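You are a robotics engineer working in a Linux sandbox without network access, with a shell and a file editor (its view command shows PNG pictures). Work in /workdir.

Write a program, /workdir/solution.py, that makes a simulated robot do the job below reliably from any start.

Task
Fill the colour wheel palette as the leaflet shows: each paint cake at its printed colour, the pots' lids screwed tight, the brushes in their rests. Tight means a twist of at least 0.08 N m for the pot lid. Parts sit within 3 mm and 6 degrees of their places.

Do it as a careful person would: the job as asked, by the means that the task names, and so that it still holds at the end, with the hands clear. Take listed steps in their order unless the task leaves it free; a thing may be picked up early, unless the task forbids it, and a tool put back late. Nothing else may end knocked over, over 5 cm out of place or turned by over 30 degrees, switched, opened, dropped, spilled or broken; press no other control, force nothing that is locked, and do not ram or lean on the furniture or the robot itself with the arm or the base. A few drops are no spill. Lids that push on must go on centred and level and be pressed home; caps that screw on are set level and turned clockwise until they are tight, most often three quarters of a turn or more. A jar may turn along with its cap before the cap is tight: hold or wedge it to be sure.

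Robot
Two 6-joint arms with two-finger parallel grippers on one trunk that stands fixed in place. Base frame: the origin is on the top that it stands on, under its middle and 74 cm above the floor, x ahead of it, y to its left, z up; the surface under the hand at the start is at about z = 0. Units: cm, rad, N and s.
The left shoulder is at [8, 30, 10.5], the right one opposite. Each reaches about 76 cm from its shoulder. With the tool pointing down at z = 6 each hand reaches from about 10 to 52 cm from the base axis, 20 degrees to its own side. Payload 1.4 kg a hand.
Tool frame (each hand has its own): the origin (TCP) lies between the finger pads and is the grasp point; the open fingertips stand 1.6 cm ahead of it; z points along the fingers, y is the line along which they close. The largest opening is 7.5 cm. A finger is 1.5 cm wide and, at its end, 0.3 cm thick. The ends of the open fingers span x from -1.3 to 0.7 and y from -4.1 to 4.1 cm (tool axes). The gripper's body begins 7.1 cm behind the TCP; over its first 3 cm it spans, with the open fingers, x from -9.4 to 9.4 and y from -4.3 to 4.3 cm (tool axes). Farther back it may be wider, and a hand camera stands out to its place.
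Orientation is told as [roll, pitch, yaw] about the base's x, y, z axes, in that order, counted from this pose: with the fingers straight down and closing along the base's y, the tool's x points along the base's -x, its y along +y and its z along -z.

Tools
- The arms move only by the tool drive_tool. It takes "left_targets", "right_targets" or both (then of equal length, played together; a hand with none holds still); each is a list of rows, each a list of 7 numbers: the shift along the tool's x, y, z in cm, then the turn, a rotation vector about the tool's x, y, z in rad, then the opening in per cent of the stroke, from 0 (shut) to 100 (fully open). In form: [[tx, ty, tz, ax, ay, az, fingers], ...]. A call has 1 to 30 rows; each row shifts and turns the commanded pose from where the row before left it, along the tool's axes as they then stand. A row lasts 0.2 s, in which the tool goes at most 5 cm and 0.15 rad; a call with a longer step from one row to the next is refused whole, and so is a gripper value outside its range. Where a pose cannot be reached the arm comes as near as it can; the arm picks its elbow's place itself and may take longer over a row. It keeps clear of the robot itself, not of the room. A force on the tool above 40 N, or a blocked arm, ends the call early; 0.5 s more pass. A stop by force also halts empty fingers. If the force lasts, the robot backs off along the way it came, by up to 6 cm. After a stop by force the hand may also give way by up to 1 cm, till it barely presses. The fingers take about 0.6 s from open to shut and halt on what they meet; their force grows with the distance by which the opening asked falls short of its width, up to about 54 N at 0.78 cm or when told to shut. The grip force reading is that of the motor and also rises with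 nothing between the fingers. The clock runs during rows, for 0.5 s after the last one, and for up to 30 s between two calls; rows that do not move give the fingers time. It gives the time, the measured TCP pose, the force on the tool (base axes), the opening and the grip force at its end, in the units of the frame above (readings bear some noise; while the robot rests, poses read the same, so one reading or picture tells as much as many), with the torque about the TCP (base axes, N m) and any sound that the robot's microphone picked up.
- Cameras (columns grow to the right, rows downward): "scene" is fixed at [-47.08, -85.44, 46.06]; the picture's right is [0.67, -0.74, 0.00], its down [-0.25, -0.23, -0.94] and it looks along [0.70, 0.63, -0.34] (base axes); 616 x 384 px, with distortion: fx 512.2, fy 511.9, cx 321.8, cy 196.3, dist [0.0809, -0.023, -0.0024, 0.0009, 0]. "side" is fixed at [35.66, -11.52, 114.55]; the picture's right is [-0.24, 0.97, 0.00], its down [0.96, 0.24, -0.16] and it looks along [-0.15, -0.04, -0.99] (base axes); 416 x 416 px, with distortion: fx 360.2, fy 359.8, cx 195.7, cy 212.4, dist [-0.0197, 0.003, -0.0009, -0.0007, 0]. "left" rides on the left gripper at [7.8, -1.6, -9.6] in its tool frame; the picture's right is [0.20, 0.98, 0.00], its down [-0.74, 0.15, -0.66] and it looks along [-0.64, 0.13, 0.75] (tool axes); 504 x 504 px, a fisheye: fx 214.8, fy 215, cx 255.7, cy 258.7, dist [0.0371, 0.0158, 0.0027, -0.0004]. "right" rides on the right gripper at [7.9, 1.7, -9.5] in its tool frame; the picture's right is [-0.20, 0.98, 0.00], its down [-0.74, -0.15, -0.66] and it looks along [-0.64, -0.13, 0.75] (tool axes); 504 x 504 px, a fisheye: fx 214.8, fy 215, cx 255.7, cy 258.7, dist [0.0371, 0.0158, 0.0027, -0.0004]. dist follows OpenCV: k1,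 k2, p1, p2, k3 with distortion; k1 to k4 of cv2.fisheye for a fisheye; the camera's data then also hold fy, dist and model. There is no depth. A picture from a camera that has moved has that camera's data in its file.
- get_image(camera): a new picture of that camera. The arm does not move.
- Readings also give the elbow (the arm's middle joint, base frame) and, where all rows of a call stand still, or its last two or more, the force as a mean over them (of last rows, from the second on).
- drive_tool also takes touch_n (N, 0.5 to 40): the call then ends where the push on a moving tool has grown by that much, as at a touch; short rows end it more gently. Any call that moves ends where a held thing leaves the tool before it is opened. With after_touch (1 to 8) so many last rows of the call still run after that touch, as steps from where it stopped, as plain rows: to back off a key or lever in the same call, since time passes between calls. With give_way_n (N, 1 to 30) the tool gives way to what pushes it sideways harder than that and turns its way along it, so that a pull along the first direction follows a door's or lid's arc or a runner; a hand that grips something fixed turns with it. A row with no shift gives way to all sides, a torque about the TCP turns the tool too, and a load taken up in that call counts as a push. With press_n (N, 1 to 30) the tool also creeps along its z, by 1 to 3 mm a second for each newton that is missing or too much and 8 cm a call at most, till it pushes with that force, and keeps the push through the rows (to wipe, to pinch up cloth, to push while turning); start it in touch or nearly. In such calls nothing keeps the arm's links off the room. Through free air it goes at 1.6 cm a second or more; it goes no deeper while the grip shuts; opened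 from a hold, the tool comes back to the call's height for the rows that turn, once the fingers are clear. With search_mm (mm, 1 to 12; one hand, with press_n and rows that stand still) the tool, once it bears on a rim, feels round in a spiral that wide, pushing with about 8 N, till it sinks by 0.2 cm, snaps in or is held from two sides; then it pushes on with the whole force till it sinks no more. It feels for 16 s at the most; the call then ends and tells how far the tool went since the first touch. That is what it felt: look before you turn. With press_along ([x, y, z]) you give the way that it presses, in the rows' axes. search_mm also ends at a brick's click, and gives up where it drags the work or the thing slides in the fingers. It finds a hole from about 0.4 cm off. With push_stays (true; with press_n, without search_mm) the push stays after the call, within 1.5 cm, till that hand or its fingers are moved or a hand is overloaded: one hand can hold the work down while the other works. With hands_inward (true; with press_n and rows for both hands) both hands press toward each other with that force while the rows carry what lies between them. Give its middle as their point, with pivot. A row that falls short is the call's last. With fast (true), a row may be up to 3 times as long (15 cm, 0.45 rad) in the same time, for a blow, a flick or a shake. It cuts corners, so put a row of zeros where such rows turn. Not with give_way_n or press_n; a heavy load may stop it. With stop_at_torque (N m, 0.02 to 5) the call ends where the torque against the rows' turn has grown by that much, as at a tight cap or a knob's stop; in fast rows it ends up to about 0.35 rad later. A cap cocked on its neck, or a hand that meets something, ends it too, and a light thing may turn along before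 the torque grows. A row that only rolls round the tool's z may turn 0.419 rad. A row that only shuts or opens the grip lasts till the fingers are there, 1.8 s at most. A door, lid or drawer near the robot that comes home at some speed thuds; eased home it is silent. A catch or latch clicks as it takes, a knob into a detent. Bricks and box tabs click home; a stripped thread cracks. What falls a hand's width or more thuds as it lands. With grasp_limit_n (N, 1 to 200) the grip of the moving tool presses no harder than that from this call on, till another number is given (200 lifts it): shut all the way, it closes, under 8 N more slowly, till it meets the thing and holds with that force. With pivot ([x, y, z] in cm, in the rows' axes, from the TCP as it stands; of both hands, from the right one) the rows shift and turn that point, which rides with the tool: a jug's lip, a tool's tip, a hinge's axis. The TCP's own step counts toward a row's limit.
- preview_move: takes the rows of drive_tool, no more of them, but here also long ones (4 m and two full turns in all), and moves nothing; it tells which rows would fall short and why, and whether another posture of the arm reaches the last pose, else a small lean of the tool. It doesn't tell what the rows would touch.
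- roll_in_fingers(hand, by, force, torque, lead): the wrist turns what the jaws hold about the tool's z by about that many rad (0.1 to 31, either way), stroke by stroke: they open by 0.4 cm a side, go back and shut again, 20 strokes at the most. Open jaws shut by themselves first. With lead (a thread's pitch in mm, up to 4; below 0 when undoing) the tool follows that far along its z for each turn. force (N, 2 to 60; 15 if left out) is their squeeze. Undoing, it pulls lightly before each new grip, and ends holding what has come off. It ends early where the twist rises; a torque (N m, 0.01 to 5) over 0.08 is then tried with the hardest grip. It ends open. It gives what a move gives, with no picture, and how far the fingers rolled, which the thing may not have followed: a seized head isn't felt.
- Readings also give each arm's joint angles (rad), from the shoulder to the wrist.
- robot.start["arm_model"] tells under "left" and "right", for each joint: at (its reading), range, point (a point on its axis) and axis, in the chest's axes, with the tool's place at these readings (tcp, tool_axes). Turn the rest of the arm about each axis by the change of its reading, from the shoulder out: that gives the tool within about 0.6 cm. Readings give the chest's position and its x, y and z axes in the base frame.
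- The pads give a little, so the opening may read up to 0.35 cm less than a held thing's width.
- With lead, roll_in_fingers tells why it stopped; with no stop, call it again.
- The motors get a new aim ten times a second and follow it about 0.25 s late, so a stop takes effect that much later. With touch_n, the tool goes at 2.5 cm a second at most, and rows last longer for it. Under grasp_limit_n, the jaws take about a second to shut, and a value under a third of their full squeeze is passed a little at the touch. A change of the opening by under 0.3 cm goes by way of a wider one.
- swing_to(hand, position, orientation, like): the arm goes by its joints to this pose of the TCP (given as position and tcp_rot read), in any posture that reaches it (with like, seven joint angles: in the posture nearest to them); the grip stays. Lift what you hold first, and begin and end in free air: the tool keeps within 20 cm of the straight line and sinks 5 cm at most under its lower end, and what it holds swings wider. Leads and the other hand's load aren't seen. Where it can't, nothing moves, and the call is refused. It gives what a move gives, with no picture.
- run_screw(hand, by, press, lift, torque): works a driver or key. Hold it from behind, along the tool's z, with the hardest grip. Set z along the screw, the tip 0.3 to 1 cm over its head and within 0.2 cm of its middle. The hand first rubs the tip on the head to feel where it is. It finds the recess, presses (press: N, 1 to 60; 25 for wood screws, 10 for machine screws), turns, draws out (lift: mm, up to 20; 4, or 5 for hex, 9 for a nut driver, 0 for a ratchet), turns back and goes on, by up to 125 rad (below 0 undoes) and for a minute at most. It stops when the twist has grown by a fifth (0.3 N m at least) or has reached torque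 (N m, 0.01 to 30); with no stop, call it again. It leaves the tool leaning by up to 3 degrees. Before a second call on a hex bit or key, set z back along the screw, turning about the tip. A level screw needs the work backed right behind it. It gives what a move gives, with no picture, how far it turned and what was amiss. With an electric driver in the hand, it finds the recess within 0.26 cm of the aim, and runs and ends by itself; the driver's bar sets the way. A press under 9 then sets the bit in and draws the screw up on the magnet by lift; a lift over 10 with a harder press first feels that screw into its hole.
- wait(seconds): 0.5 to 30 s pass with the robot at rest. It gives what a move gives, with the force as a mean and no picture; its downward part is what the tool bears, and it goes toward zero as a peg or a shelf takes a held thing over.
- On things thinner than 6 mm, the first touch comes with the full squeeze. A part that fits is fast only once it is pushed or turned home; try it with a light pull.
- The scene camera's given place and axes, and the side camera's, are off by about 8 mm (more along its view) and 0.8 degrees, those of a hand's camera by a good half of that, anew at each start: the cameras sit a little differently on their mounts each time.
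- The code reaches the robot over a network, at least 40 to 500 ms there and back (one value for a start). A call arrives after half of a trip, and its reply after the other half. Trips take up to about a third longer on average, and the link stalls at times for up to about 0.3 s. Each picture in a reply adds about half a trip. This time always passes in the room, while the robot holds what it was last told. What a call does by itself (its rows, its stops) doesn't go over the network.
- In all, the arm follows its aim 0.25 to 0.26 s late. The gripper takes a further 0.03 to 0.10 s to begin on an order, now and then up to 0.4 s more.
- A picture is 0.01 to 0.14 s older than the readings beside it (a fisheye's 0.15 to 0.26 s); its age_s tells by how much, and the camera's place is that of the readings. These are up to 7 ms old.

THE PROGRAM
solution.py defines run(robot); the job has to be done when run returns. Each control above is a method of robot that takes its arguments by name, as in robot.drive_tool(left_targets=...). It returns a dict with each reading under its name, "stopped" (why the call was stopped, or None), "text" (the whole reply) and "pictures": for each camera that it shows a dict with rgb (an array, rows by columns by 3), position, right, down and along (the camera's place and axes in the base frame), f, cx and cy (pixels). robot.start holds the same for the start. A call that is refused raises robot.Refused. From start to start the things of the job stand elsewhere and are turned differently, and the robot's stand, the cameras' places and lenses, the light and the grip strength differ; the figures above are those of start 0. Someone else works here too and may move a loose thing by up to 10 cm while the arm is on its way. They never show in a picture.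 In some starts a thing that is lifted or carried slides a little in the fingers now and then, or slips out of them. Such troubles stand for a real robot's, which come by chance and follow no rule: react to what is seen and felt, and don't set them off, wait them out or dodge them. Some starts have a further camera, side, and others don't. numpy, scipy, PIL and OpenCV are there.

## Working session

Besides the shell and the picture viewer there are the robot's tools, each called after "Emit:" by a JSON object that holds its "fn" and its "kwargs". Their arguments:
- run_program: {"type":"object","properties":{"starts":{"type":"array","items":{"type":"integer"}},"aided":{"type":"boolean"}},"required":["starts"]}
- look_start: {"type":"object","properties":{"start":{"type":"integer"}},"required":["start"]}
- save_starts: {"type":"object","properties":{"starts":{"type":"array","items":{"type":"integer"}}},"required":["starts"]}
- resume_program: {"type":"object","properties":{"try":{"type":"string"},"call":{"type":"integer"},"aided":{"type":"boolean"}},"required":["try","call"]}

Start 0 reads:
time_s: 0.0
left_position: [39.74, 29.44, 11.46]
left_tcp_rot: [-0.01, 0.012, 0.005]
left_wrist_force: [-0.1, 0.3, -0.5]
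left_ft_torque: [0.02, 0.0, 0.01]
left_opening: 7.49
left_gripper_force: 0.1
left_joint angles: [0.01, 0.438, 0.0, 1.332, 1.382, 1.56, 0.014]
left_elbow: [19.19, 29.9, 34.4]
right_position: [18.65, -62.95, 11.73]
right_tcp_rot: [-0.004, 0.007, -0.016]
right_wrist_force: [-0.4, -1.3, 0.8]
right_ft_torque: [-0.01, 0.01, 0.01]
right_opening: 7.49
right_gripper_force: 0.1
right_joint angles: [-1.091, 0.386, 0.0, 1.395, 1.361, 1.58, -1.073]
right_elbow: [11.49, -40.6, 35.0]
chest position: [-0.0, 0.01, 10.5]
chest axes: [[1.0, 0.0, 0.0], [0.0, 1.0, 0.0], [0.0, 0.0, 1.0]]
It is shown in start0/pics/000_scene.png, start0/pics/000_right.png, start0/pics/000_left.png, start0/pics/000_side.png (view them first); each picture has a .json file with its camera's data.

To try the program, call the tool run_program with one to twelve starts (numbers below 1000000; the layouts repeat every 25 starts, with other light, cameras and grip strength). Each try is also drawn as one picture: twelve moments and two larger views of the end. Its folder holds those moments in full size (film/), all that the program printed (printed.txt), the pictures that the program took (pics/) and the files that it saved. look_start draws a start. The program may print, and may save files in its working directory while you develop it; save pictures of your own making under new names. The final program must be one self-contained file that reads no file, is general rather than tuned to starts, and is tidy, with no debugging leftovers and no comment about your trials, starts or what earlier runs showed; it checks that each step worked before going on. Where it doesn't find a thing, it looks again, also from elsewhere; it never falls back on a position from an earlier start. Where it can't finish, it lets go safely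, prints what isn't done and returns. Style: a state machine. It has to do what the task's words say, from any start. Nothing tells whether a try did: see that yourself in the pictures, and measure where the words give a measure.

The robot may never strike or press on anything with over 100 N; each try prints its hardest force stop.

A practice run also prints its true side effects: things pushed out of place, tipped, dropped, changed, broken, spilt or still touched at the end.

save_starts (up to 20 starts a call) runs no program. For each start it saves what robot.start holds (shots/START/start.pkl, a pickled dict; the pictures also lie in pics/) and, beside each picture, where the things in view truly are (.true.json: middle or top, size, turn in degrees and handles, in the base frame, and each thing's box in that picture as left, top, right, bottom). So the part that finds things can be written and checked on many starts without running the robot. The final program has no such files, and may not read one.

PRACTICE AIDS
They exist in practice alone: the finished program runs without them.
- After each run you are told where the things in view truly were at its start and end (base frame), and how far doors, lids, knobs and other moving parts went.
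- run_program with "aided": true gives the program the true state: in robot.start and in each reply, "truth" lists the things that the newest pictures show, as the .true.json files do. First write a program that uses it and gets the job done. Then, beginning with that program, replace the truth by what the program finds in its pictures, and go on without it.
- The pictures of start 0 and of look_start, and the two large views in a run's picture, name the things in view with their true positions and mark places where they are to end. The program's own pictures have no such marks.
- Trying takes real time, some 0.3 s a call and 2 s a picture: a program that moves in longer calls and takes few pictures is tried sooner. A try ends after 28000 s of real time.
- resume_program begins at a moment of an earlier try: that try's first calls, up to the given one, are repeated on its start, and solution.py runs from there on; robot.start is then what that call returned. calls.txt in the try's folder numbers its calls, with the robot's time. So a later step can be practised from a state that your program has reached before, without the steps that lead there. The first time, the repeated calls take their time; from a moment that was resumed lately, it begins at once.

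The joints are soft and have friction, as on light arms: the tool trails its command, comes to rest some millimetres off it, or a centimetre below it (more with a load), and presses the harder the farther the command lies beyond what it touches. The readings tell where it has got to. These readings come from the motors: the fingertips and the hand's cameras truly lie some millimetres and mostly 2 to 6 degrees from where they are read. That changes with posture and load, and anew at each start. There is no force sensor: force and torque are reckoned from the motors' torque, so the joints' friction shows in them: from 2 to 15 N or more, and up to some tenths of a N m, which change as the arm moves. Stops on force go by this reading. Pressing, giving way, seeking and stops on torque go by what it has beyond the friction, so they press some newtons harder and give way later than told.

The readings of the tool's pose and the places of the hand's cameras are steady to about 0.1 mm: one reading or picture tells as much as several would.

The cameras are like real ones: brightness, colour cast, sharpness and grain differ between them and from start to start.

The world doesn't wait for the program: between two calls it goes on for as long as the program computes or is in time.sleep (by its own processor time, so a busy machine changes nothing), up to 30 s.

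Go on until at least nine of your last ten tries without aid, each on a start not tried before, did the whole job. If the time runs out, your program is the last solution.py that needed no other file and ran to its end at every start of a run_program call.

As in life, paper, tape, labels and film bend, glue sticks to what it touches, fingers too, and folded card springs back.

```bash
cd /workdir; ls -laR . | head -50; cat start0/pics/*.json; nproc; free -g; python3 -c "import cv2, scipy, numpy; print(cv2.__version__, scipy.__version__, numpy.__version__)"; pip list 2>/dev/null
```

```text
.:
total 16
drwxr-xr-x  4 agent agent 4096 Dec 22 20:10 .
drwxr-xr-x 22 root  root  4096 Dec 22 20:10 ..
drwxr-xr-x  2 agent agent 4096 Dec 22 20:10 pics
drwxr-xr-x  3 agent agent 4096 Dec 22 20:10 start0

./pics:
total 8
drwxr-xr-x 2 agent agent 4096 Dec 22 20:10 .
drwxr-xr-x 4 agent agent 4096 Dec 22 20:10 ..

./start0:
total 12
drwxr-xr-x 3 agent agent 4096 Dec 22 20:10 .
drwxr-xr-x 4 agent agent 4096 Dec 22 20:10 ..
drwxr-xr-x 2 agent agent 4096 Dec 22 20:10 pics

./start0/pics:
total 1292
drwxr-xr-x 2 agent agent   4096 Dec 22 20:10 .
drwxr-xr-x 3 agent agent   4096 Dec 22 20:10 ..
-rw-r--r-- 1 agent agent    271 Jan  1  1970 000_left.json
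-rw-r--r-- 1 agent agent 356472 Jan  1  1970 000_left.png
-rw-r--r-- 1 agent agent    271 Jan  1  1970 000_right.json
-rw-r--r-- 1 agent agent 331262 Jan  1  1970 000_right.png
-rw-r--r-- 1 agent agent    274 Jan  1  1970 000_scene.json
-rw-r--r-- 1 agent agent 337226 Jan  1  1970 000_scene.png
-rw-r--r-- 1 agent agent    276 Jan  1  1970 000_side.json
-rw-r--r-- 1 agent agent 263960 Jan  1  1970 000_side.png
{"position": [32.01, 27.85, 21.21], "right": [-0.2078, 0.9781, -0.0094], "down": [0.7451, 0.1645, 0.6463], "along": [0.6338, 0.1274, -0.763], "f": 214.8, "cx": 255.7, "cy": 258.7, "fy": 215.0, "dist": [0.0371, 0.0158, 0.0027, -0.0004], "model": "fisheye", "age_s": 0.238}{"position": [10.9, -61.2, 21.32], "right": [0.2186, 0.9758, -0.0057], "down": [0.7407, -0.162, 0.6521], "along": [0.6354, -0.1468, -0.7582], "f": 214.8, "cx": 255.7, "cy": 258.7, "fy": 215.0, "dist": [0.0371, 0.0158, 0.0027, -0.0004], "model": "fisheye", "age_s": 0.232}{"position": [-47.08, -85.44, 46.06], "right": [0.6673, -0.7448, 0.0], "down": [-0.2533, -0.227, -0.9404], "along": [0.7004, 0.6275, -0.3401], "f": 512.2, "cx": 321.8, "cy": 196.3, "fy": 511.9, "dist": [0.0809, -0.023, -0.0024, 0.0009, 0], "model": "radial", "age_s": 0.081}{"position": [35.66, -11.52, 114.55], "right": [-0.2405, 0.9706, 0.0], "down": [0.9588, 0.2376, -0.1556], "along": [-0.1511, -0.0374, -0.9878], "f": 360.2, "cx": 195.7, "cy": 212.4, "fy": 359.8, "dist": [-0.0197, 0.003, -0.0009, -0.0007, 0], "model": "radial", "age_s": 0.066}2
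               total        used        free      shared  buff/cache   available
Mem:               3           0           3           0           0           3
Swap:              0           0           0
4.12.0 1.16.1 2.3.5
```

View /workdir/start0/pics/000_scene.png

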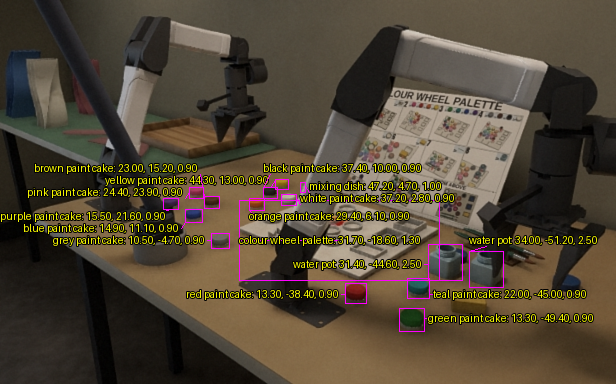

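View /workdir/start0/pics/000_side.png

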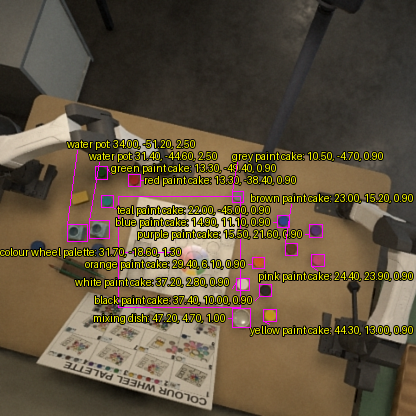

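View /workdir/start0/pics/000_left.png

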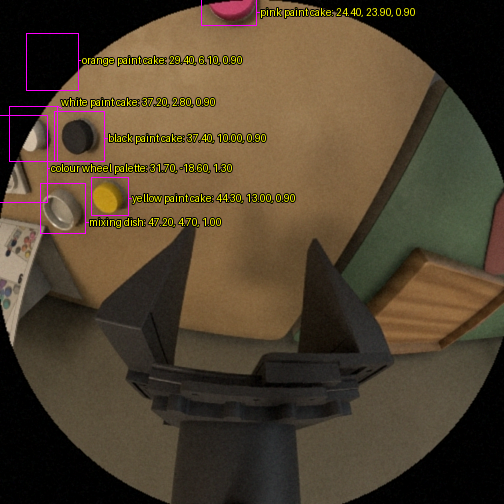

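View /workdir/start0/pics/000_right.png

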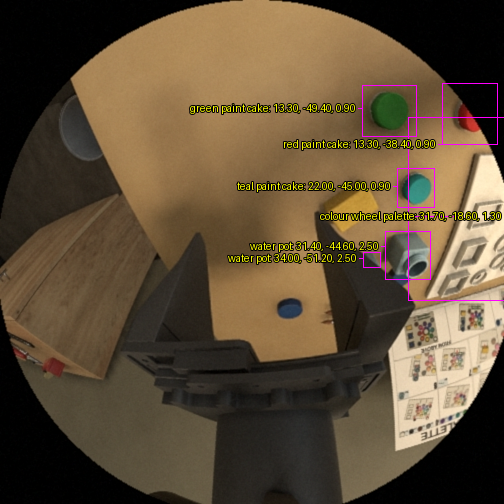

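Emit:
{"fn": "save_starts", "kwargs": {"starts": [0,1,2,3,4,5,6,7,8,9,10,11,12]}}

```text
shots/0: start.pkl, pics/000_scene.true.json, pics/000_right.true.json, pics/000_left.true.json, pics/000_side.true.json
shots/1: start.pkl, pics/000_scene.true.json, pics/000_right.true.json, pics/000_left.true.json, pics/000_side.true.json
shots/2: start.pkl, pics/000_scene.true.json, pics/000_right.true.json, pics/000_left.true.json, pics/000_side.true.json
shots/3: start.pkl, pics/000_scene.true.json, pics/000_right.true.json, pics/000_left.true.json, pics/000_side.true.json
shots/4: start.pkl, pics/000_scene.true.json, pics/000_right.true.json, pics/000_left.true.json, pics/000_side.true.json
shots/5: start.pkl, pics/000_scene.true.json, pics/000_right.true.json, pics/000_left.true.json, pics/000_side.true.json
shots/6: start.pkl, pics/000_scene.true.json, pics/000_right.true.json, pics/000_left.true.json, pics/000_side.true.json
shots/7: start.pkl, pics/000_scene.true.json, pics/000_right.true.json, pics/000_left.true.json, pics/000_side.true.json
shots/8: start.pkl, pics/000_scene.true.json, pics/000_right.true.json, pics/000_left.true.json, pics/000_side.true.json
shots/9: start.pkl, pics/000_scene.true.json, pics/000_right.true.json, pics/000_left.true.json, pics/000_side.true.json
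shots/10: start.pkl, pics/000_scene.true.json, pics/000_right.true.json, pics/000_left.true.json, pics/000_side.true.json
shots/11: start.pkl, pics/000_scene.true.json, pics/000_right.true.json, pics/000_left.true.json, pics/000_side.true.json
shots/12: start.pkl, pics/000_scene.true.json, pics/000_right.true.json, pics/000_left.true.json, pics/000_side.true.json
```

```bash
cd /workdir; ls -R shots/0; cat shots/0/pics/000_side.true.json; echo; python3 -c "
import pickle
s=pickle.load(open('shots/0/start.pkl','rb'))
for k,v in s.items():
    if k=='pictures':
        for c,p in v.items(): print(c,{a:(b if a!='rgb' else b.shape) for a,b in p.items()})
    else: print(k,':',v)
"
```

```text
shots/0:
pics
start.pkl

shots/0/pics:
000_left.json
000_left.png
000_left.true.json
000_right.json
000_right.png
000_right.true.json
000_scene.json
000_scene.png
000_scene.true.json
000_side.json
000_side.png
000_side.true.json
{"time_s": 0.0, "things": [{"name": "colour wheel palette", "centre": [31.7, -18.6, 1.3], "size": [33.0, 28.4, 2.6], "yaw": -88.0, "tilt": 0, "foot_top_z": [0.0, 2.6], "box": [118, 196, 240, 307]}, {"name": "yellow paint cake", "centre": [44.3, 13.0, 0.9], "size": [3.6, 3.6, 1.8], "yaw": 129.0, "tilt": 0, "foot_top_z": [0.0, 1.8], "box": [263, 309, 276, 321]}, {"name": "orange paint cake", "centre": [29.4, 6.1, 0.9], "size": [3.6, 3.6, 1.8], "yaw": -100.0, "tilt": 0, "foot_top_z": [0.0, 1.8], "box": [252, 257, 264, 268]}, {"name": "red paint cake", "centre": [13.3, -38.4, 0.9], "size": [3.6, 3.6, 1.8], "yaw": -7.0, "tilt": 0, "foot_top_z": [0.0, 1.8], "box": [128, 174, 140, 186]}, {"name": "pink paint cake", "centre": [24.4, 23.9, 0.9], "size": [3.6, 3.6, 1.8], "yaw": 141.0, "tilt": 0, "foot_top_z": [0.0, 1.8], "box": [311, 254, 324, 266]}, {"name": "purple paint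 cake", "centre": [15.5, 21.6, 0.9], "size": [3.6, 3.6, 1.8], "yaw": -1.0, "tilt": 0, "foot_top_z": [0.0, 1.8], "box": [309, 224, 322, 237]}, {"name": "blue paint cake", "centre": [14.9, 11.1, 0.9], "size": [3.6, 3.6, 1.8], "yaw": 111.0, "tilt": 0, "foot_top_z": [0.0, 1.8], "box": [277, 215, 289, 227]}, {"name": "teal paint cake", "centre": [22.0, -45.0, 0.9], "size": [3.6, 3.6, 1.8], "yaw": 97.0, "tilt": 0, "foot_top_z": [0.0, 1.8], "box": [101, 195, 113, 207]}, {"name": "green paint cake", "centre": [13.3, -49.4, 0.9], "size": [3.6, 3.6, 1.8], "yaw": 43.0, "tilt": 0, "foot_top_z": [0.0, 1.8], "box": [95, 166, 107, 179]}, {"name": "white paint cake", "centre": [37.2, 2.8, 0.9], "size": [3.6, 3.6, 1.8], "yaw": -62.0, "tilt": 0, "foot_top_z": [0.0, 1.8], "box": [236, 278, 249, 290]}, {"name": "black paint cake", "centre": [37.4, 10.0, 0.9], "size": [3.6, 3.6, 1.8], "yaw": 84.0, "tilt": 0, "foot_top_z": [0.0, 1.8], "box": [259, 284, 271, 296]}, {"name": "brown paint cake", "centre": [23.0, 15.2, 0.9], "size": [3.6, 3.6, 1.8], "yaw": -107.0, "tilt": 0, "foot_top_z": [0.0, 1.8], "box": [285, 243, 297, 255]}, {"name": "grey paint cake", "centre": [10.5, -4.7, 0.9], "size": [3.6, 3.6, 1.8], "yaw": -102.0, "tilt": 0, "foot_top_z": [0.0, 1.8], "box": [232, 191, 243, 202]}, {"name": "mixing dish", "centre": [47.2, 4.7, 1.0], "size": [5.4, 5.4, 2.0], "yaw": -122.0, "tilt": 0, "foot_top_z": [0.0, 2.0], "box": [232, 308, 250, 327]}, {"name": "water pot", "centre": [31.4, -44.6, 2.5], "size": [4.4, 4.4, 5.0], "yaw": -94.0, "tilt": 0, "foot_top_z": [0.0, 5.0], "box": [89, 220, 109, 238]}, {"name": "water pot", "centre": [34.0, -51.2, 2.5], "size": [4.4, 4.4, 5.0], "yaw": -87.0, "tilt": 0, "foot_top_z": [0.0, 5.0], "box": [67, 224, 87, 241]}]}
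stopped : None
text : time_s: 0.0
left_position: [39.74, 29.44, 11.46]
left_tcp_rot: [-0.01, 0.012, 0.005]
left_wrist_force: [-0.1, 0.3, -0.5]
left_ft_torque: [0.02, 0.0, 0.01]
left_opening: 7.49
left_gripper_force: 0.1
left_joint angles: [0.01, 0.438, 0.0, 1.332, 1.382, 1.56, 0.014]
left_elbow: [19.19, 29.9, 34.4]
right_position: [18.65, -62.95, 11.73]
right_tcp_rot: [-0.004, 0.007, -0.016]
right_wrist_force: [-0.4, -1.3, 0.8]
right_ft_torque: [-0.01, 0.01, 0.01]
right_opening: 7.49
right_gripper_force: 0.1
right_joint angles: [-1.091, 0.386, 0.0, 1.395, 1.361, 1.58, -1.073]
right_elbow: [11.49, -40.6, 35.0]
chest position: [-0.0, 0.01, 10.5]
chest axes: [[1.0, 0.0, 0.0], [0.0, 1.0, 0.0], [0.0, 0.0, 1.0]]
time_s : 0.0
left_position : [39.74, 29.44, 11.46]
left_tcp_rot : [-0.01, 0.012, 0.005]
left_wrist_force : [-0.1, 0.3, -0.5]
left_ft_torque : [0.02, 0.0, 0.01]
left_opening : 7.49
left_gripper_force : 0.1
left_joint angles : [0.01, 0.438, 0.0, 1.332, 1.382, 1.56, 0.014]
left_elbow : [19.19, 29.9, 34.4]
right_position : [18.65, -62.95, 11.73]
right_tcp_rot : [-0.004, 0.007, -0.016]
right_wrist_force : [-0.4, -1.3, 0.8]
right_ft_torque : [-0.01, 0.01, 0.01]
right_opening : 7.49
right_gripper_force : 0.1
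right_joint angles : [-1.091, 0.386, 0.0, 1.395, 1.361, 1.58, -1.073]
right_elbow : [11.49, -40.6, 35.0]
chest position : [-0.0, 0.01, 10.5]
chest axes : [[1.0, 0.0, 0.0], [0.0, 1.0, 0.0], [0.0, 0.0, 1.0]]
scene {'position': array([-47.08, -85.44,  46.06]), 'right': array([ 0.6673, -0.7448,  0.    ]), 'down': array([-0.2533, -0.227 , -0.9404]), 'along': array([ 0.7004,  0.6275, -0.3401]), 'f': 512.2, 'cx': 321.8, 'cy': 196.3, 'fy': 511.9, 'dist': array([ 0.0809, -0.023 , -0.0024,  0.0009,  0.    ]), 'model': 'radial', 'age_s': 0.081, 'rgb': (384, 616, 3)}
right {'position': array([ 10.9 , -61.2 ,  21.32]), 'right': array([ 0.2186,  0.9758, -0.0057]), 'down': array([ 0.7407, -0.162 ,  0.6521]), 'along': array([ 0.6354, -0.1468, -0.7582]), 'f': 214.8, 'cx': 255.7, 'cy': 258.7, 'fy': 215.0, 'dist': array([ 0.0371,  0.0158,  0.0027, -0.0004]), 'model': 'fisheye', 'age_s': 0.232, 'rgb': (504, 504, 3)}
left {'position': array([32.01, 27.85, 21.21]), 'right': array([-0.2078,  0.9781, -0.0094]), 'down': array([0.7451, 0.1645, 0.6463]), 'along': array([ 0.6338,  0.1274, -0.763 ]), 'f': 214.8, 'cx': 255.7, 'cy': 258.7, 'fy': 215.0, 'dist': array([ 0.0371,  0.0158,  0.0027, -0.0004]), 'model': 'fisheye', 'age_s': 0.238, 'rgb': (504, 504, 3)}
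side {'position': array([ 35.66, -11.52, 114.55]), 'right': array([-0.2405,  0.9706,  0.    ]), 'down': array([ 0.9588,  0.2376, -0.1556]), 'along': array([-0.1511, -0.0374, -0.9878]), 'f': 360.2, 'cx': 195.7, 'cy': 212.4, 'fy': 359.8, 'dist': array([-0.0197,  0.003 , -0.0009, -0.0007,  0.    ]), 'model': 'radial', 'age_s': 0.066, 'rgb': (416, 416, 3)}
arm_model : {'left': {'at': [0.0096, 0.43878, 0.0, 1.33169, 1.38248, 1.55945, 0.01484], 'range': [[-2.58309, 3.01942], [-1.53589, 2.05949], [0.0, 0.0], [0.03491, 3.05433], [-1.53589, 1.53589], [0.03491, 3.10669], [-2.05949, 2.05949]], 'point': [[6.0, 30.0, -4.09], [8.0, 29.98, 0.0], [8.0, 29.98, 0.0], [19.22, 29.87, 23.9], [44.42, 29.63, 24.92], [48.28, 29.59, 17.48], [44.29, 29.59, 13.99]], 'axis': [[0.0, 0.0, -1.0], [0.0097, 1.0, 0.0], [0.0, 0.0, 0.0], [0.0097, 1.0, 0.0], [0.0097, 1.0, 0.0], [0.9999, -0.0097, -0.0115], [0.0116, 0.0112, 0.9999]], 'slides': [False, False, False, False, False, False, False], 'tcp': [39.74, 29.42, 0.95], 'tool_axes': [[-0.9999, -0.0051, 0.0117], [-0.0053, 0.9999, -0.0112], [-0.0116, -0.0112, -0.9999]]}, 'right': {'at': [-1.09013, 0.38624, 0.0, 1.39452, 1.36101, 1.57935, -1.07425], 'range': [[-2.58309, 3.01942], [-1.53589, 2.05949], [0.0, 0.0], [0.03491, 3.05433], [-1.53589, 1.53589], [0.03491, 3.10669], [-2.05949, 2.05949]], 'point': [[6.0, -30.0, -4.09], [6.93, -31.77, 0.0], [6.93, -31.77, 0.0], [11.53, -40.59, 24.46], [23.18, -62.95, 25.22], [25.01, -66.45, 17.82], [23.15, -62.96, 14.29]], 'axis': [[0.0, 0.0, 1.0], [0.8867, 0.4623, 0.0], [0.0, 0.0, 0.0], [0.8867, 0.4623, 0.0], [0.8867, 0.4623, 0.0], [-0.4623, 0.8867, 0.0003], [-0.0077, -0.0036, -1.0]], 'slides': [False, False, False, False, False, False, False], 'tcp': [18.65, -62.94, 1.22], 'tool_axes': [[-0.9998, 0.016, 0.0076], [0.0159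, 0.9999, -0.0037], [-0.0077, -0.0036, -1.0]]}}
```

```bash
cd /workdir; mkdir -p v; python3 -c "
import cv2,numpy as np
a=cv2.imread('shots/0/pics/000_scene.png'); cv2.imwrite('v/a.png',cv2.resize(a,None,fx=2.5,fy=2.5,interpolation=cv2.INTER_CUBIC))
a=cv2.imread('shots/0/pics/000_side.png'); cv2.imwrite('v/b.png',cv2.resize(a,None,fx=3,fy=3,interpolation=cv2.INTER_CUBIC))
ims=[cv2.resize(cv2.imread(f'shots/{i}/pics/000_scene.png'),(616,384)) for i in range(1,13)]
cv2.imwrite('v/c.png',np.vstack([np.hstack(ims[i*3:i*3+3]) for i in range(4)]))
ims=[cv2.resize(cv2.imread(f'shots/{i}/pics/000_side.png'),(480,480)) for i in range(1,13)]
cv2.imwrite('v/d.png',np.vstack([np.hstack(ims[i*4:i*4+4]) for i in range(3)]))
for i in range(13): print([cv2.imread(f'shots/{i}/pics/000_{c}.png').shape for c in ['scene','side','left','right']])
"
```

```text
[(384, 616, 3), (416, 416, 3), (504, 504, 3), (504, 504, 3)]
[(384, 616, 3), (416, 416, 3), (504, 504, 3), (504, 504, 3)]
[(384, 616, 3), (416, 416, 3), (504, 504, 3), (504, 504, 3)]
[(384, 616, 3), (416, 416, 3), (504, 504, 3), (504, 504, 3)]
[(384, 616, 3), (416, 416, 3), (504, 504, 3), (504, 504, 3)]
[(384, 616, 3), (416, 416, 3), (504, 504, 3), (504, 504, 3)]
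[(384, 616, 3), (416, 416, 3), (504, 504, 3), (504, 504, 3)]
[(384, 616, 3), (416, 416, 3), (504, 504, 3), (504, 504, 3)]
[(384, 616, 3), (416, 416, 3), (504, 504, 3), (504, 504, 3)]
[(384, 616, 3), (416, 416, 3), (504, 504, 3), (504, 504, 3)]
[(384, 616, 3), (416, 416, 3), (504, 504, 3), (504, 504, 3)]
[(384, 616, 3), (416, 416, 3), (504, 504, 3), (504, 504, 3)]
[(384, 616, 3), (416, 416, 3), (504, 504, 3), (504, 504, 3)]
```

View /workdir/v/a.png

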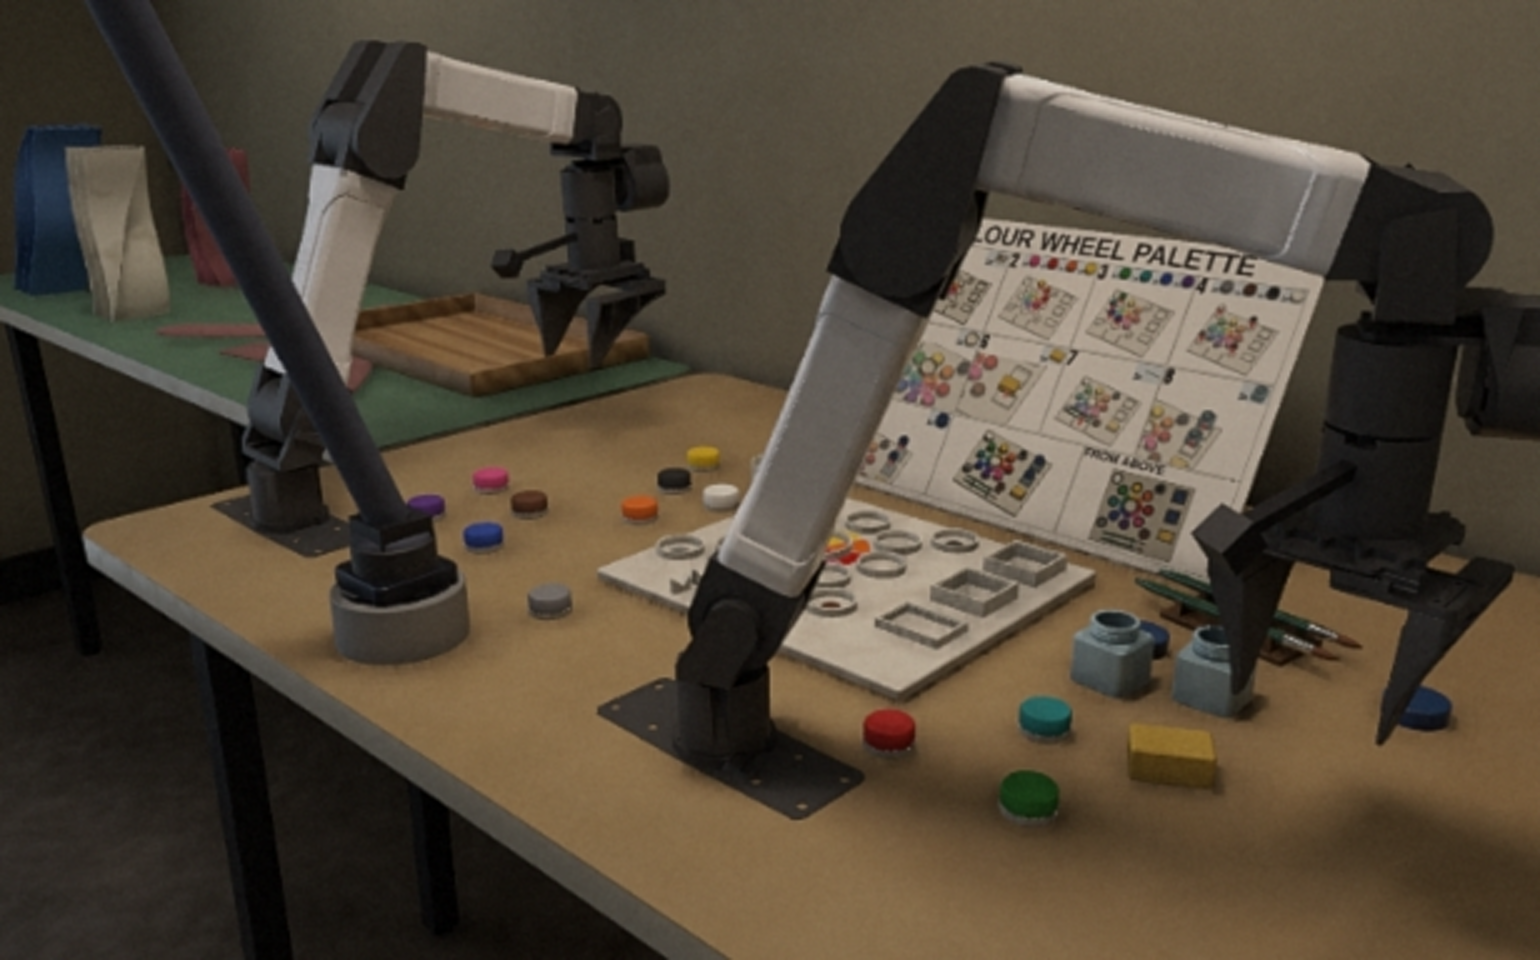

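View /workdir/v/b.png

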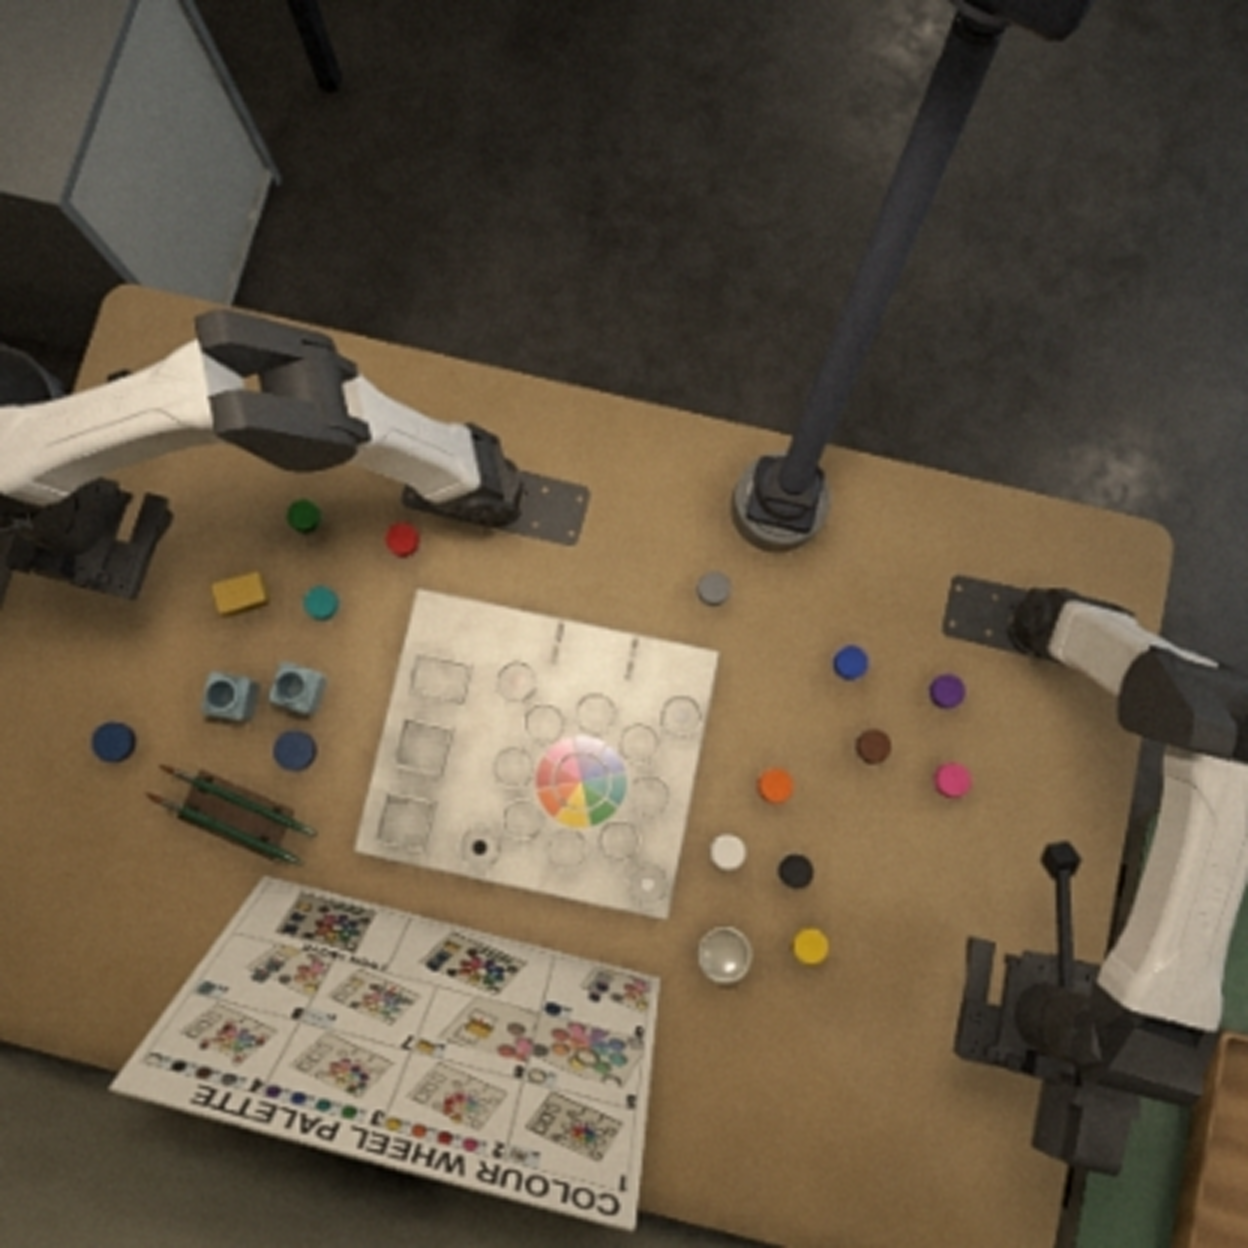

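View /workdir/v/c.png

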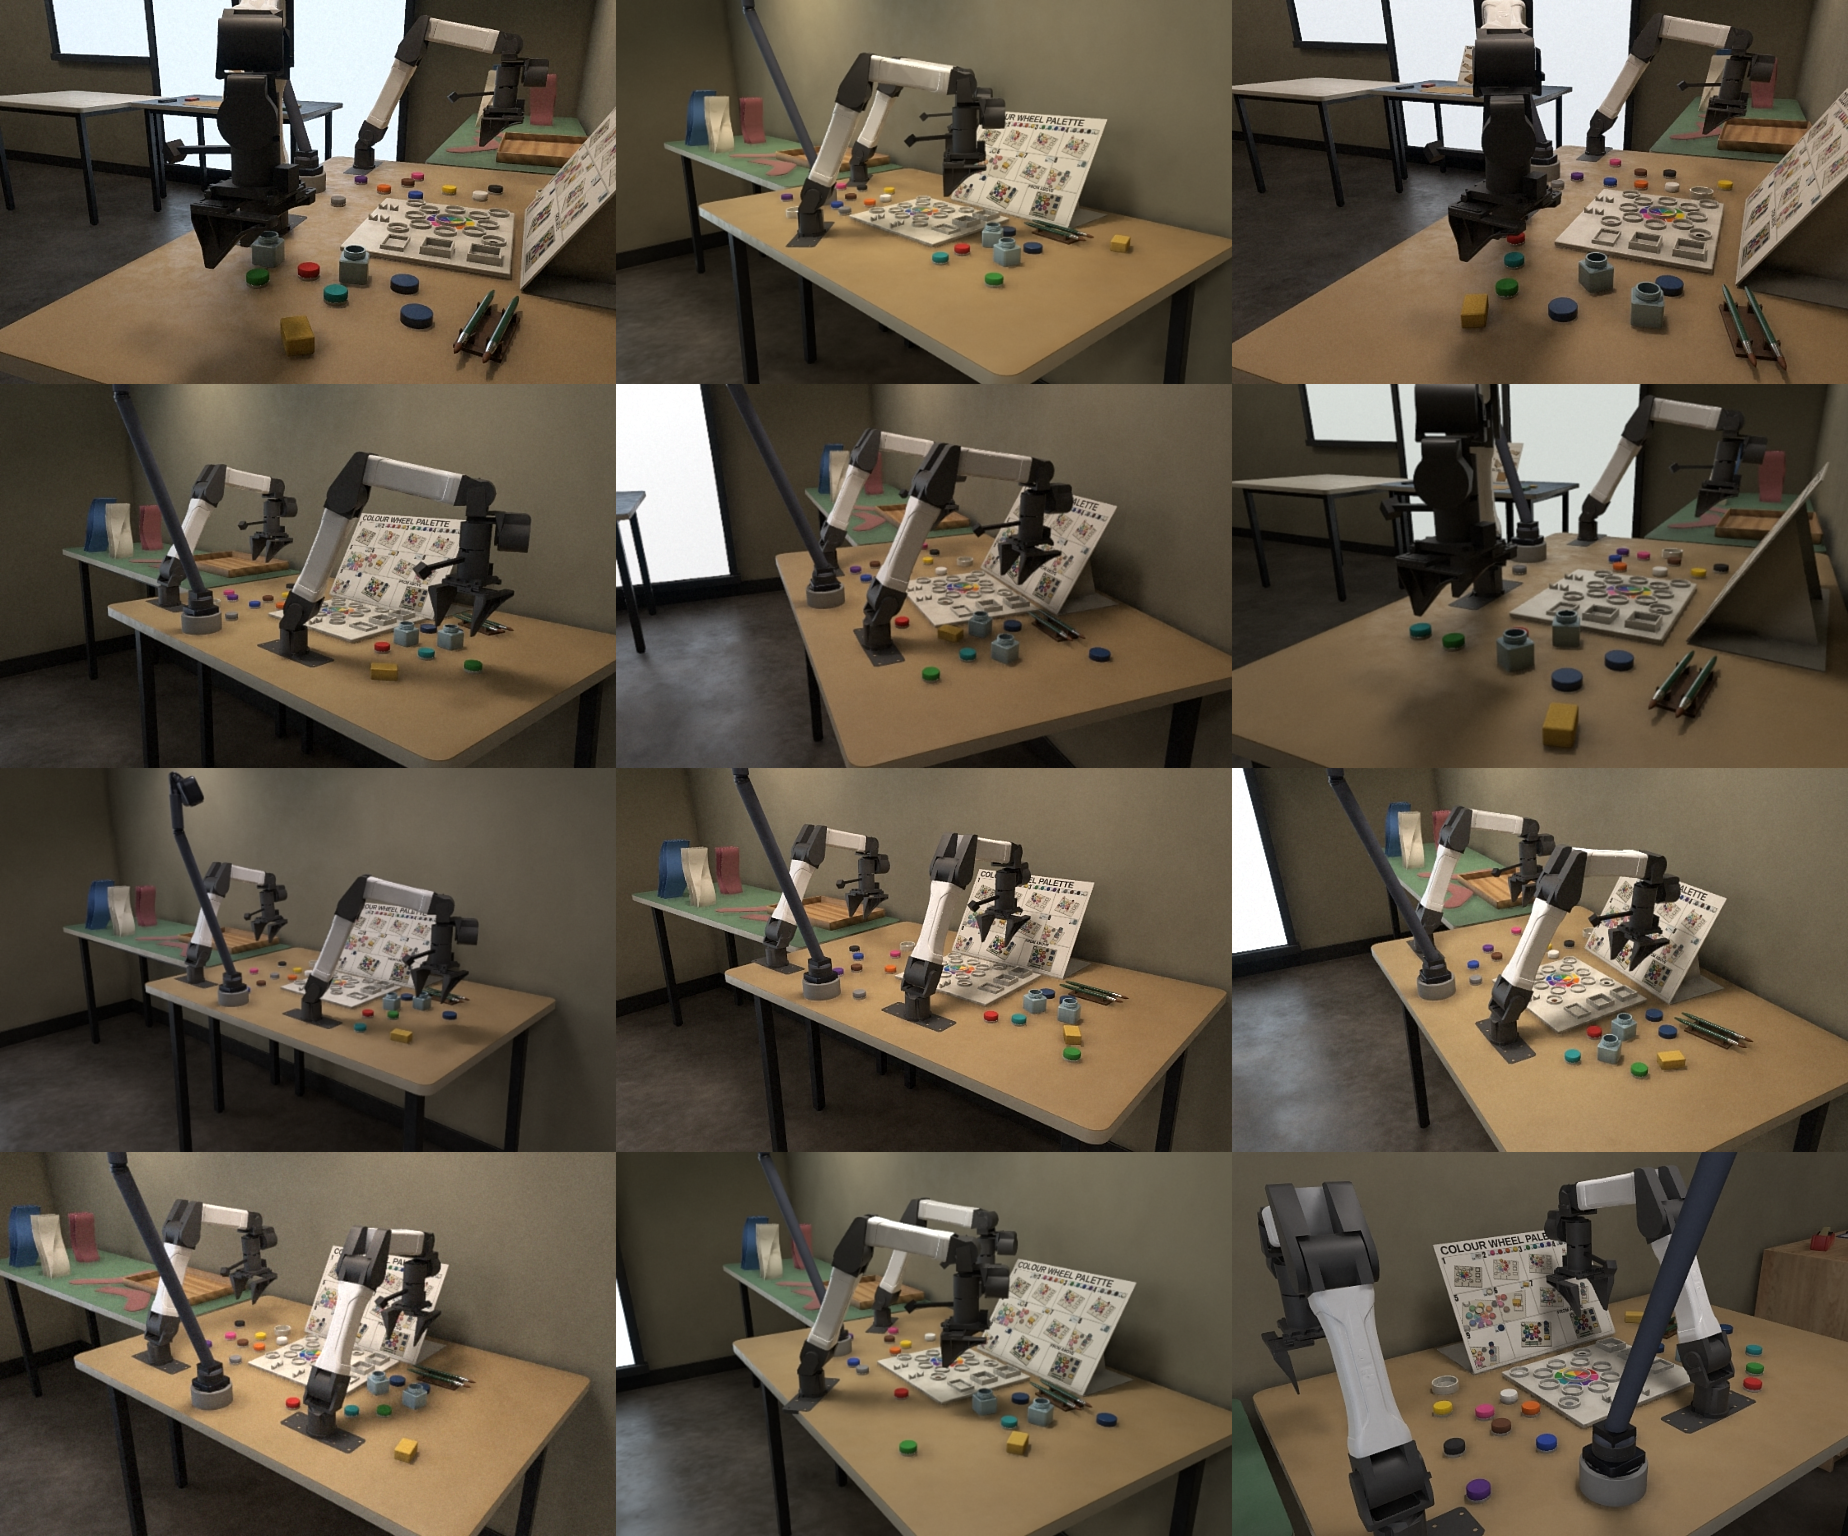

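View /workdir/v/d.png

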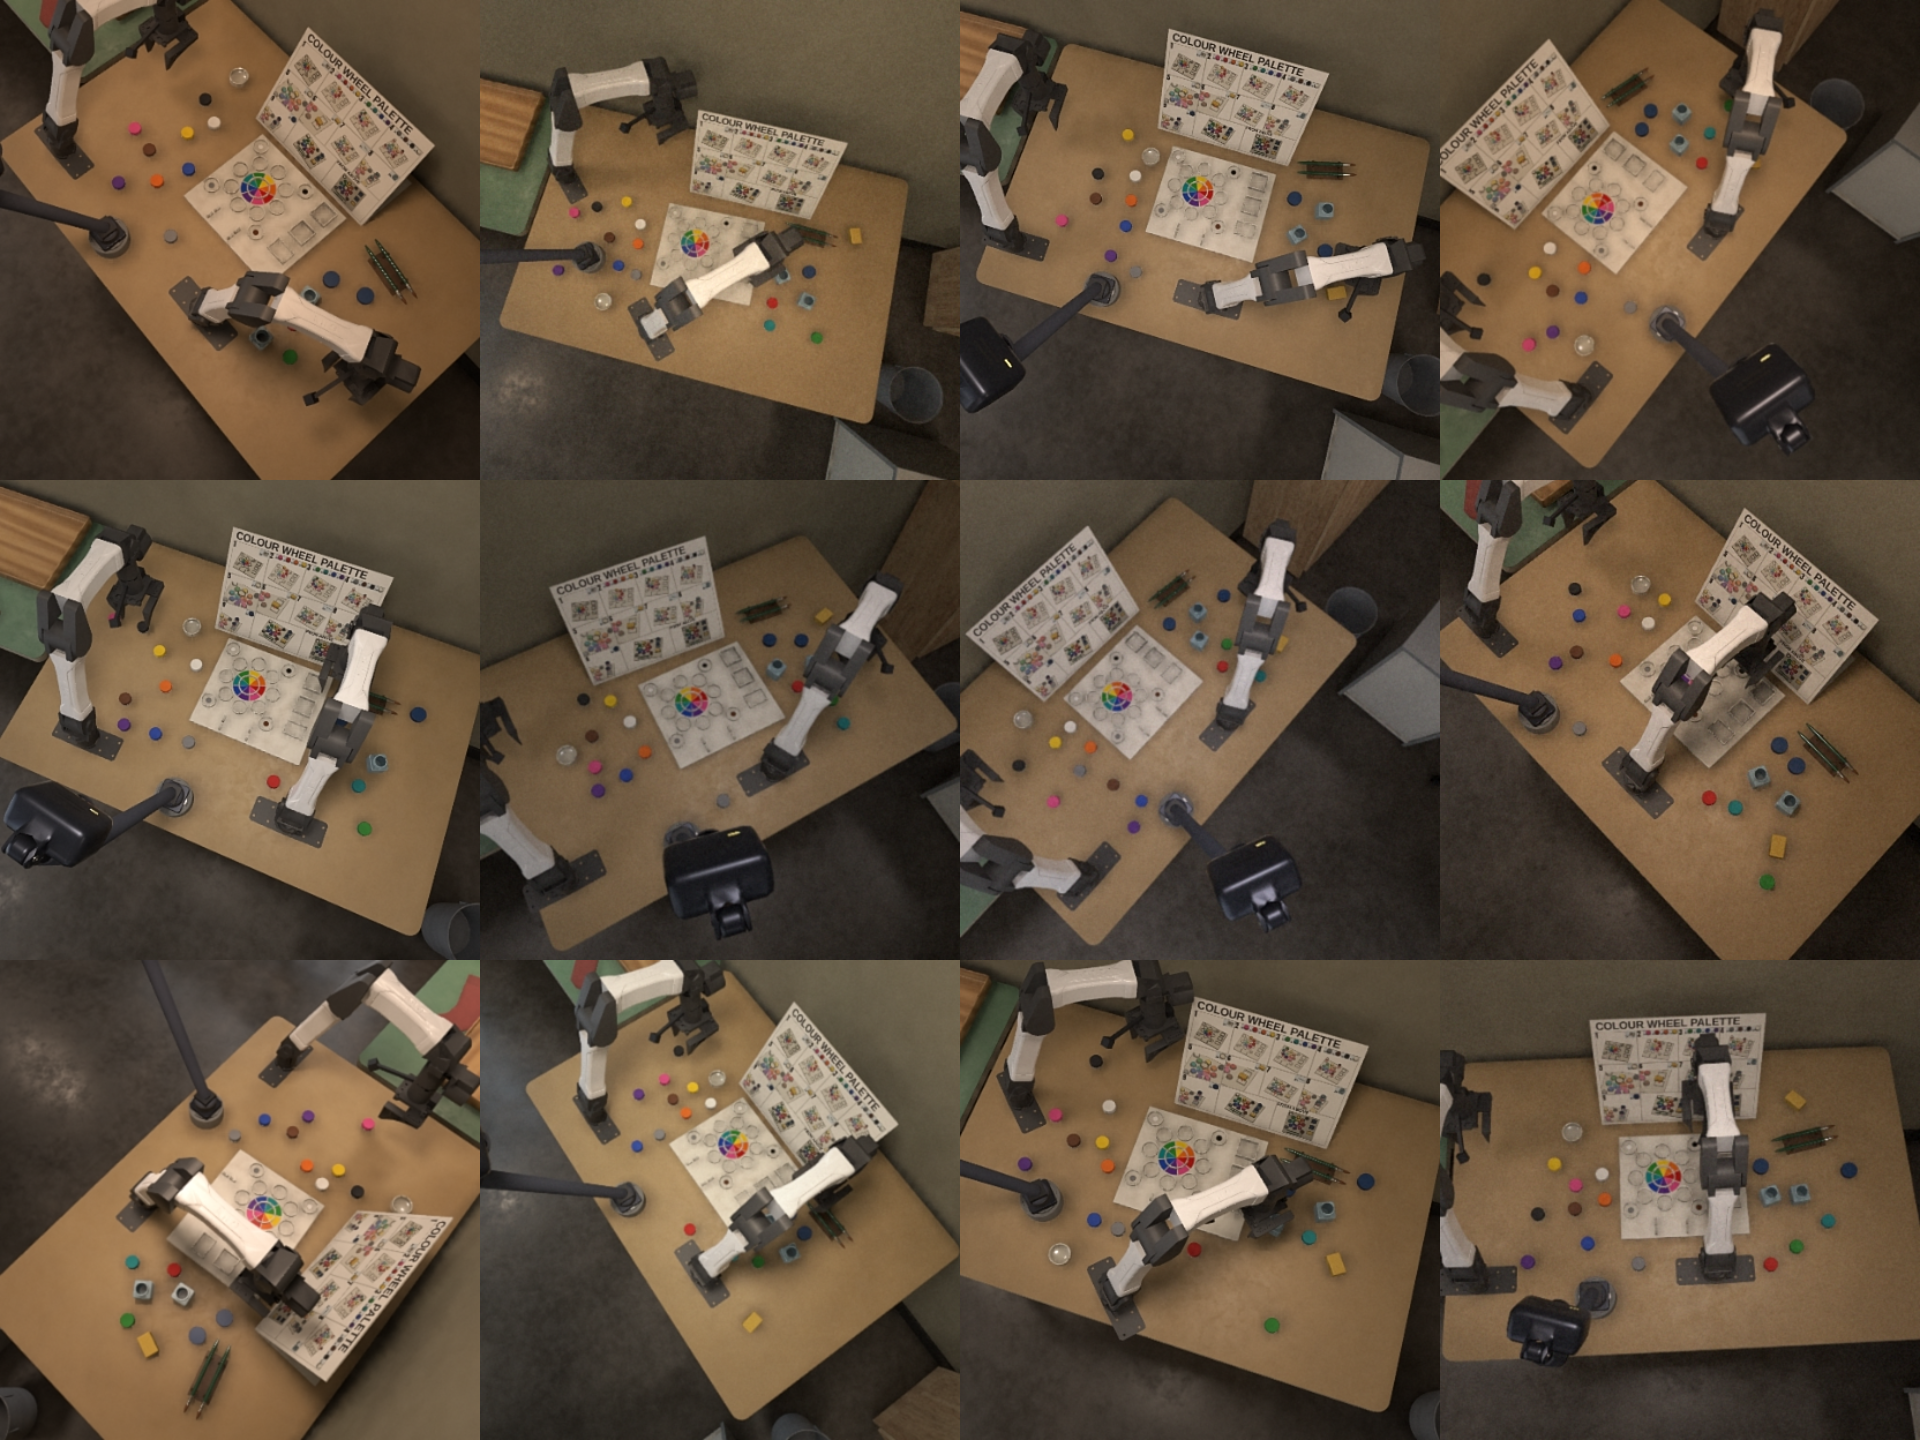

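Emit:
{"fn": "save_starts", "kwargs": {"starts": [13,14,15,16,17,18,19,20,21,22,23,24,25,26,27,28,29,30,31,32]}}

```text
shots/13: start.pkl, pics/000_scene.true.json, pics/000_right.true.json, pics/000_left.true.json, pics/000_side.true.json
shots/14: start.pkl, pics/000_scene.true.json, pics/000_right.true.json, pics/000_left.true.json, pics/000_side.true.json
shots/15: start.pkl, pics/000_scene.true.json, pics/000_right.true.json, pics/000_left.true.json, pics/000_side.true.json
shots/16: start.pkl, pics/000_scene.true.json, pics/000_right.true.json, pics/000_left.true.json, pics/000_side.true.json
shots/17: start.pkl, pics/000_scene.true.json, pics/000_right.true.json, pics/000_left.true.json, pics/000_side.true.json
shots/18: start.pkl, pics/000_scene.true.json, pics/000_right.true.json, pics/000_left.true.json, pics/000_side.true.json
shots/19: start.pkl, pics/000_scene.true.json, pics/000_right.true.json, pics/000_left.true.json, pics/000_side.true.json
shots/20: start.pkl, pics/000_scene.true.json, pics/000_right.true.json, pics/000_left.true.json, pics/000_side.true.json
shots/21: start.pkl, pics/000_scene.true.json, pics/000_right.true.json, pics/000_left.true.json, pics/000_side.true.json
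shots/22: start.pkl, pics/000_scene.true.json, pics/000_right.true.json, pics/000_left.true.json, pics/000_side.true.json
shots/23: start.pkl, pics/000_scene.true.json, pics/000_right.true.json, pics/000_left.true.json, pics/000_side.true.json
shots/24: start.pkl, pics/000_scene.true.json, pics/000_right.true.json, pics/000_left.true.json, pics/000_side.true.json
shots/25: start.pkl, pics/000_scene.true.json, pics/000_right.true.json, pics/000_left.true.json, pics/000_side.true.json
shots/26: start.pkl, pics/000_scene.true.json, pics/000_right.true.json, pics/000_left.true.json, pics/000_side.true.json
shots/27: start.pkl, pics/000_scene.true.json, pics/000_right.true.json, pics/000_left.true.json, pics/000_side.true.json
shots/28: start.pkl, pics/000_scene.true.json, pics/000_right.true.json, pics/000_left.true.json, pics/000_side.true.json
shots/29: start.pkl, pics/000_scene.true.json, pics/000_right.true.json, pics/000_left.true.json, pics/000_side.true.json
shots/30: start.pkl, pics/000_scene.true.json, pics/000_right.true.json, pics/000_left.true.json, pics/000_side.true.json
shots/31: start.pkl, pics/000_scene.true.json, pics/000_right.true.json, pics/000_left.true.json, pics/000_side.true.json
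shots/32: start.pkl, pics/000_scene.true.json, pics/000_right.true.json, pics/000_left.true.json, pics/000_side.true.json
```

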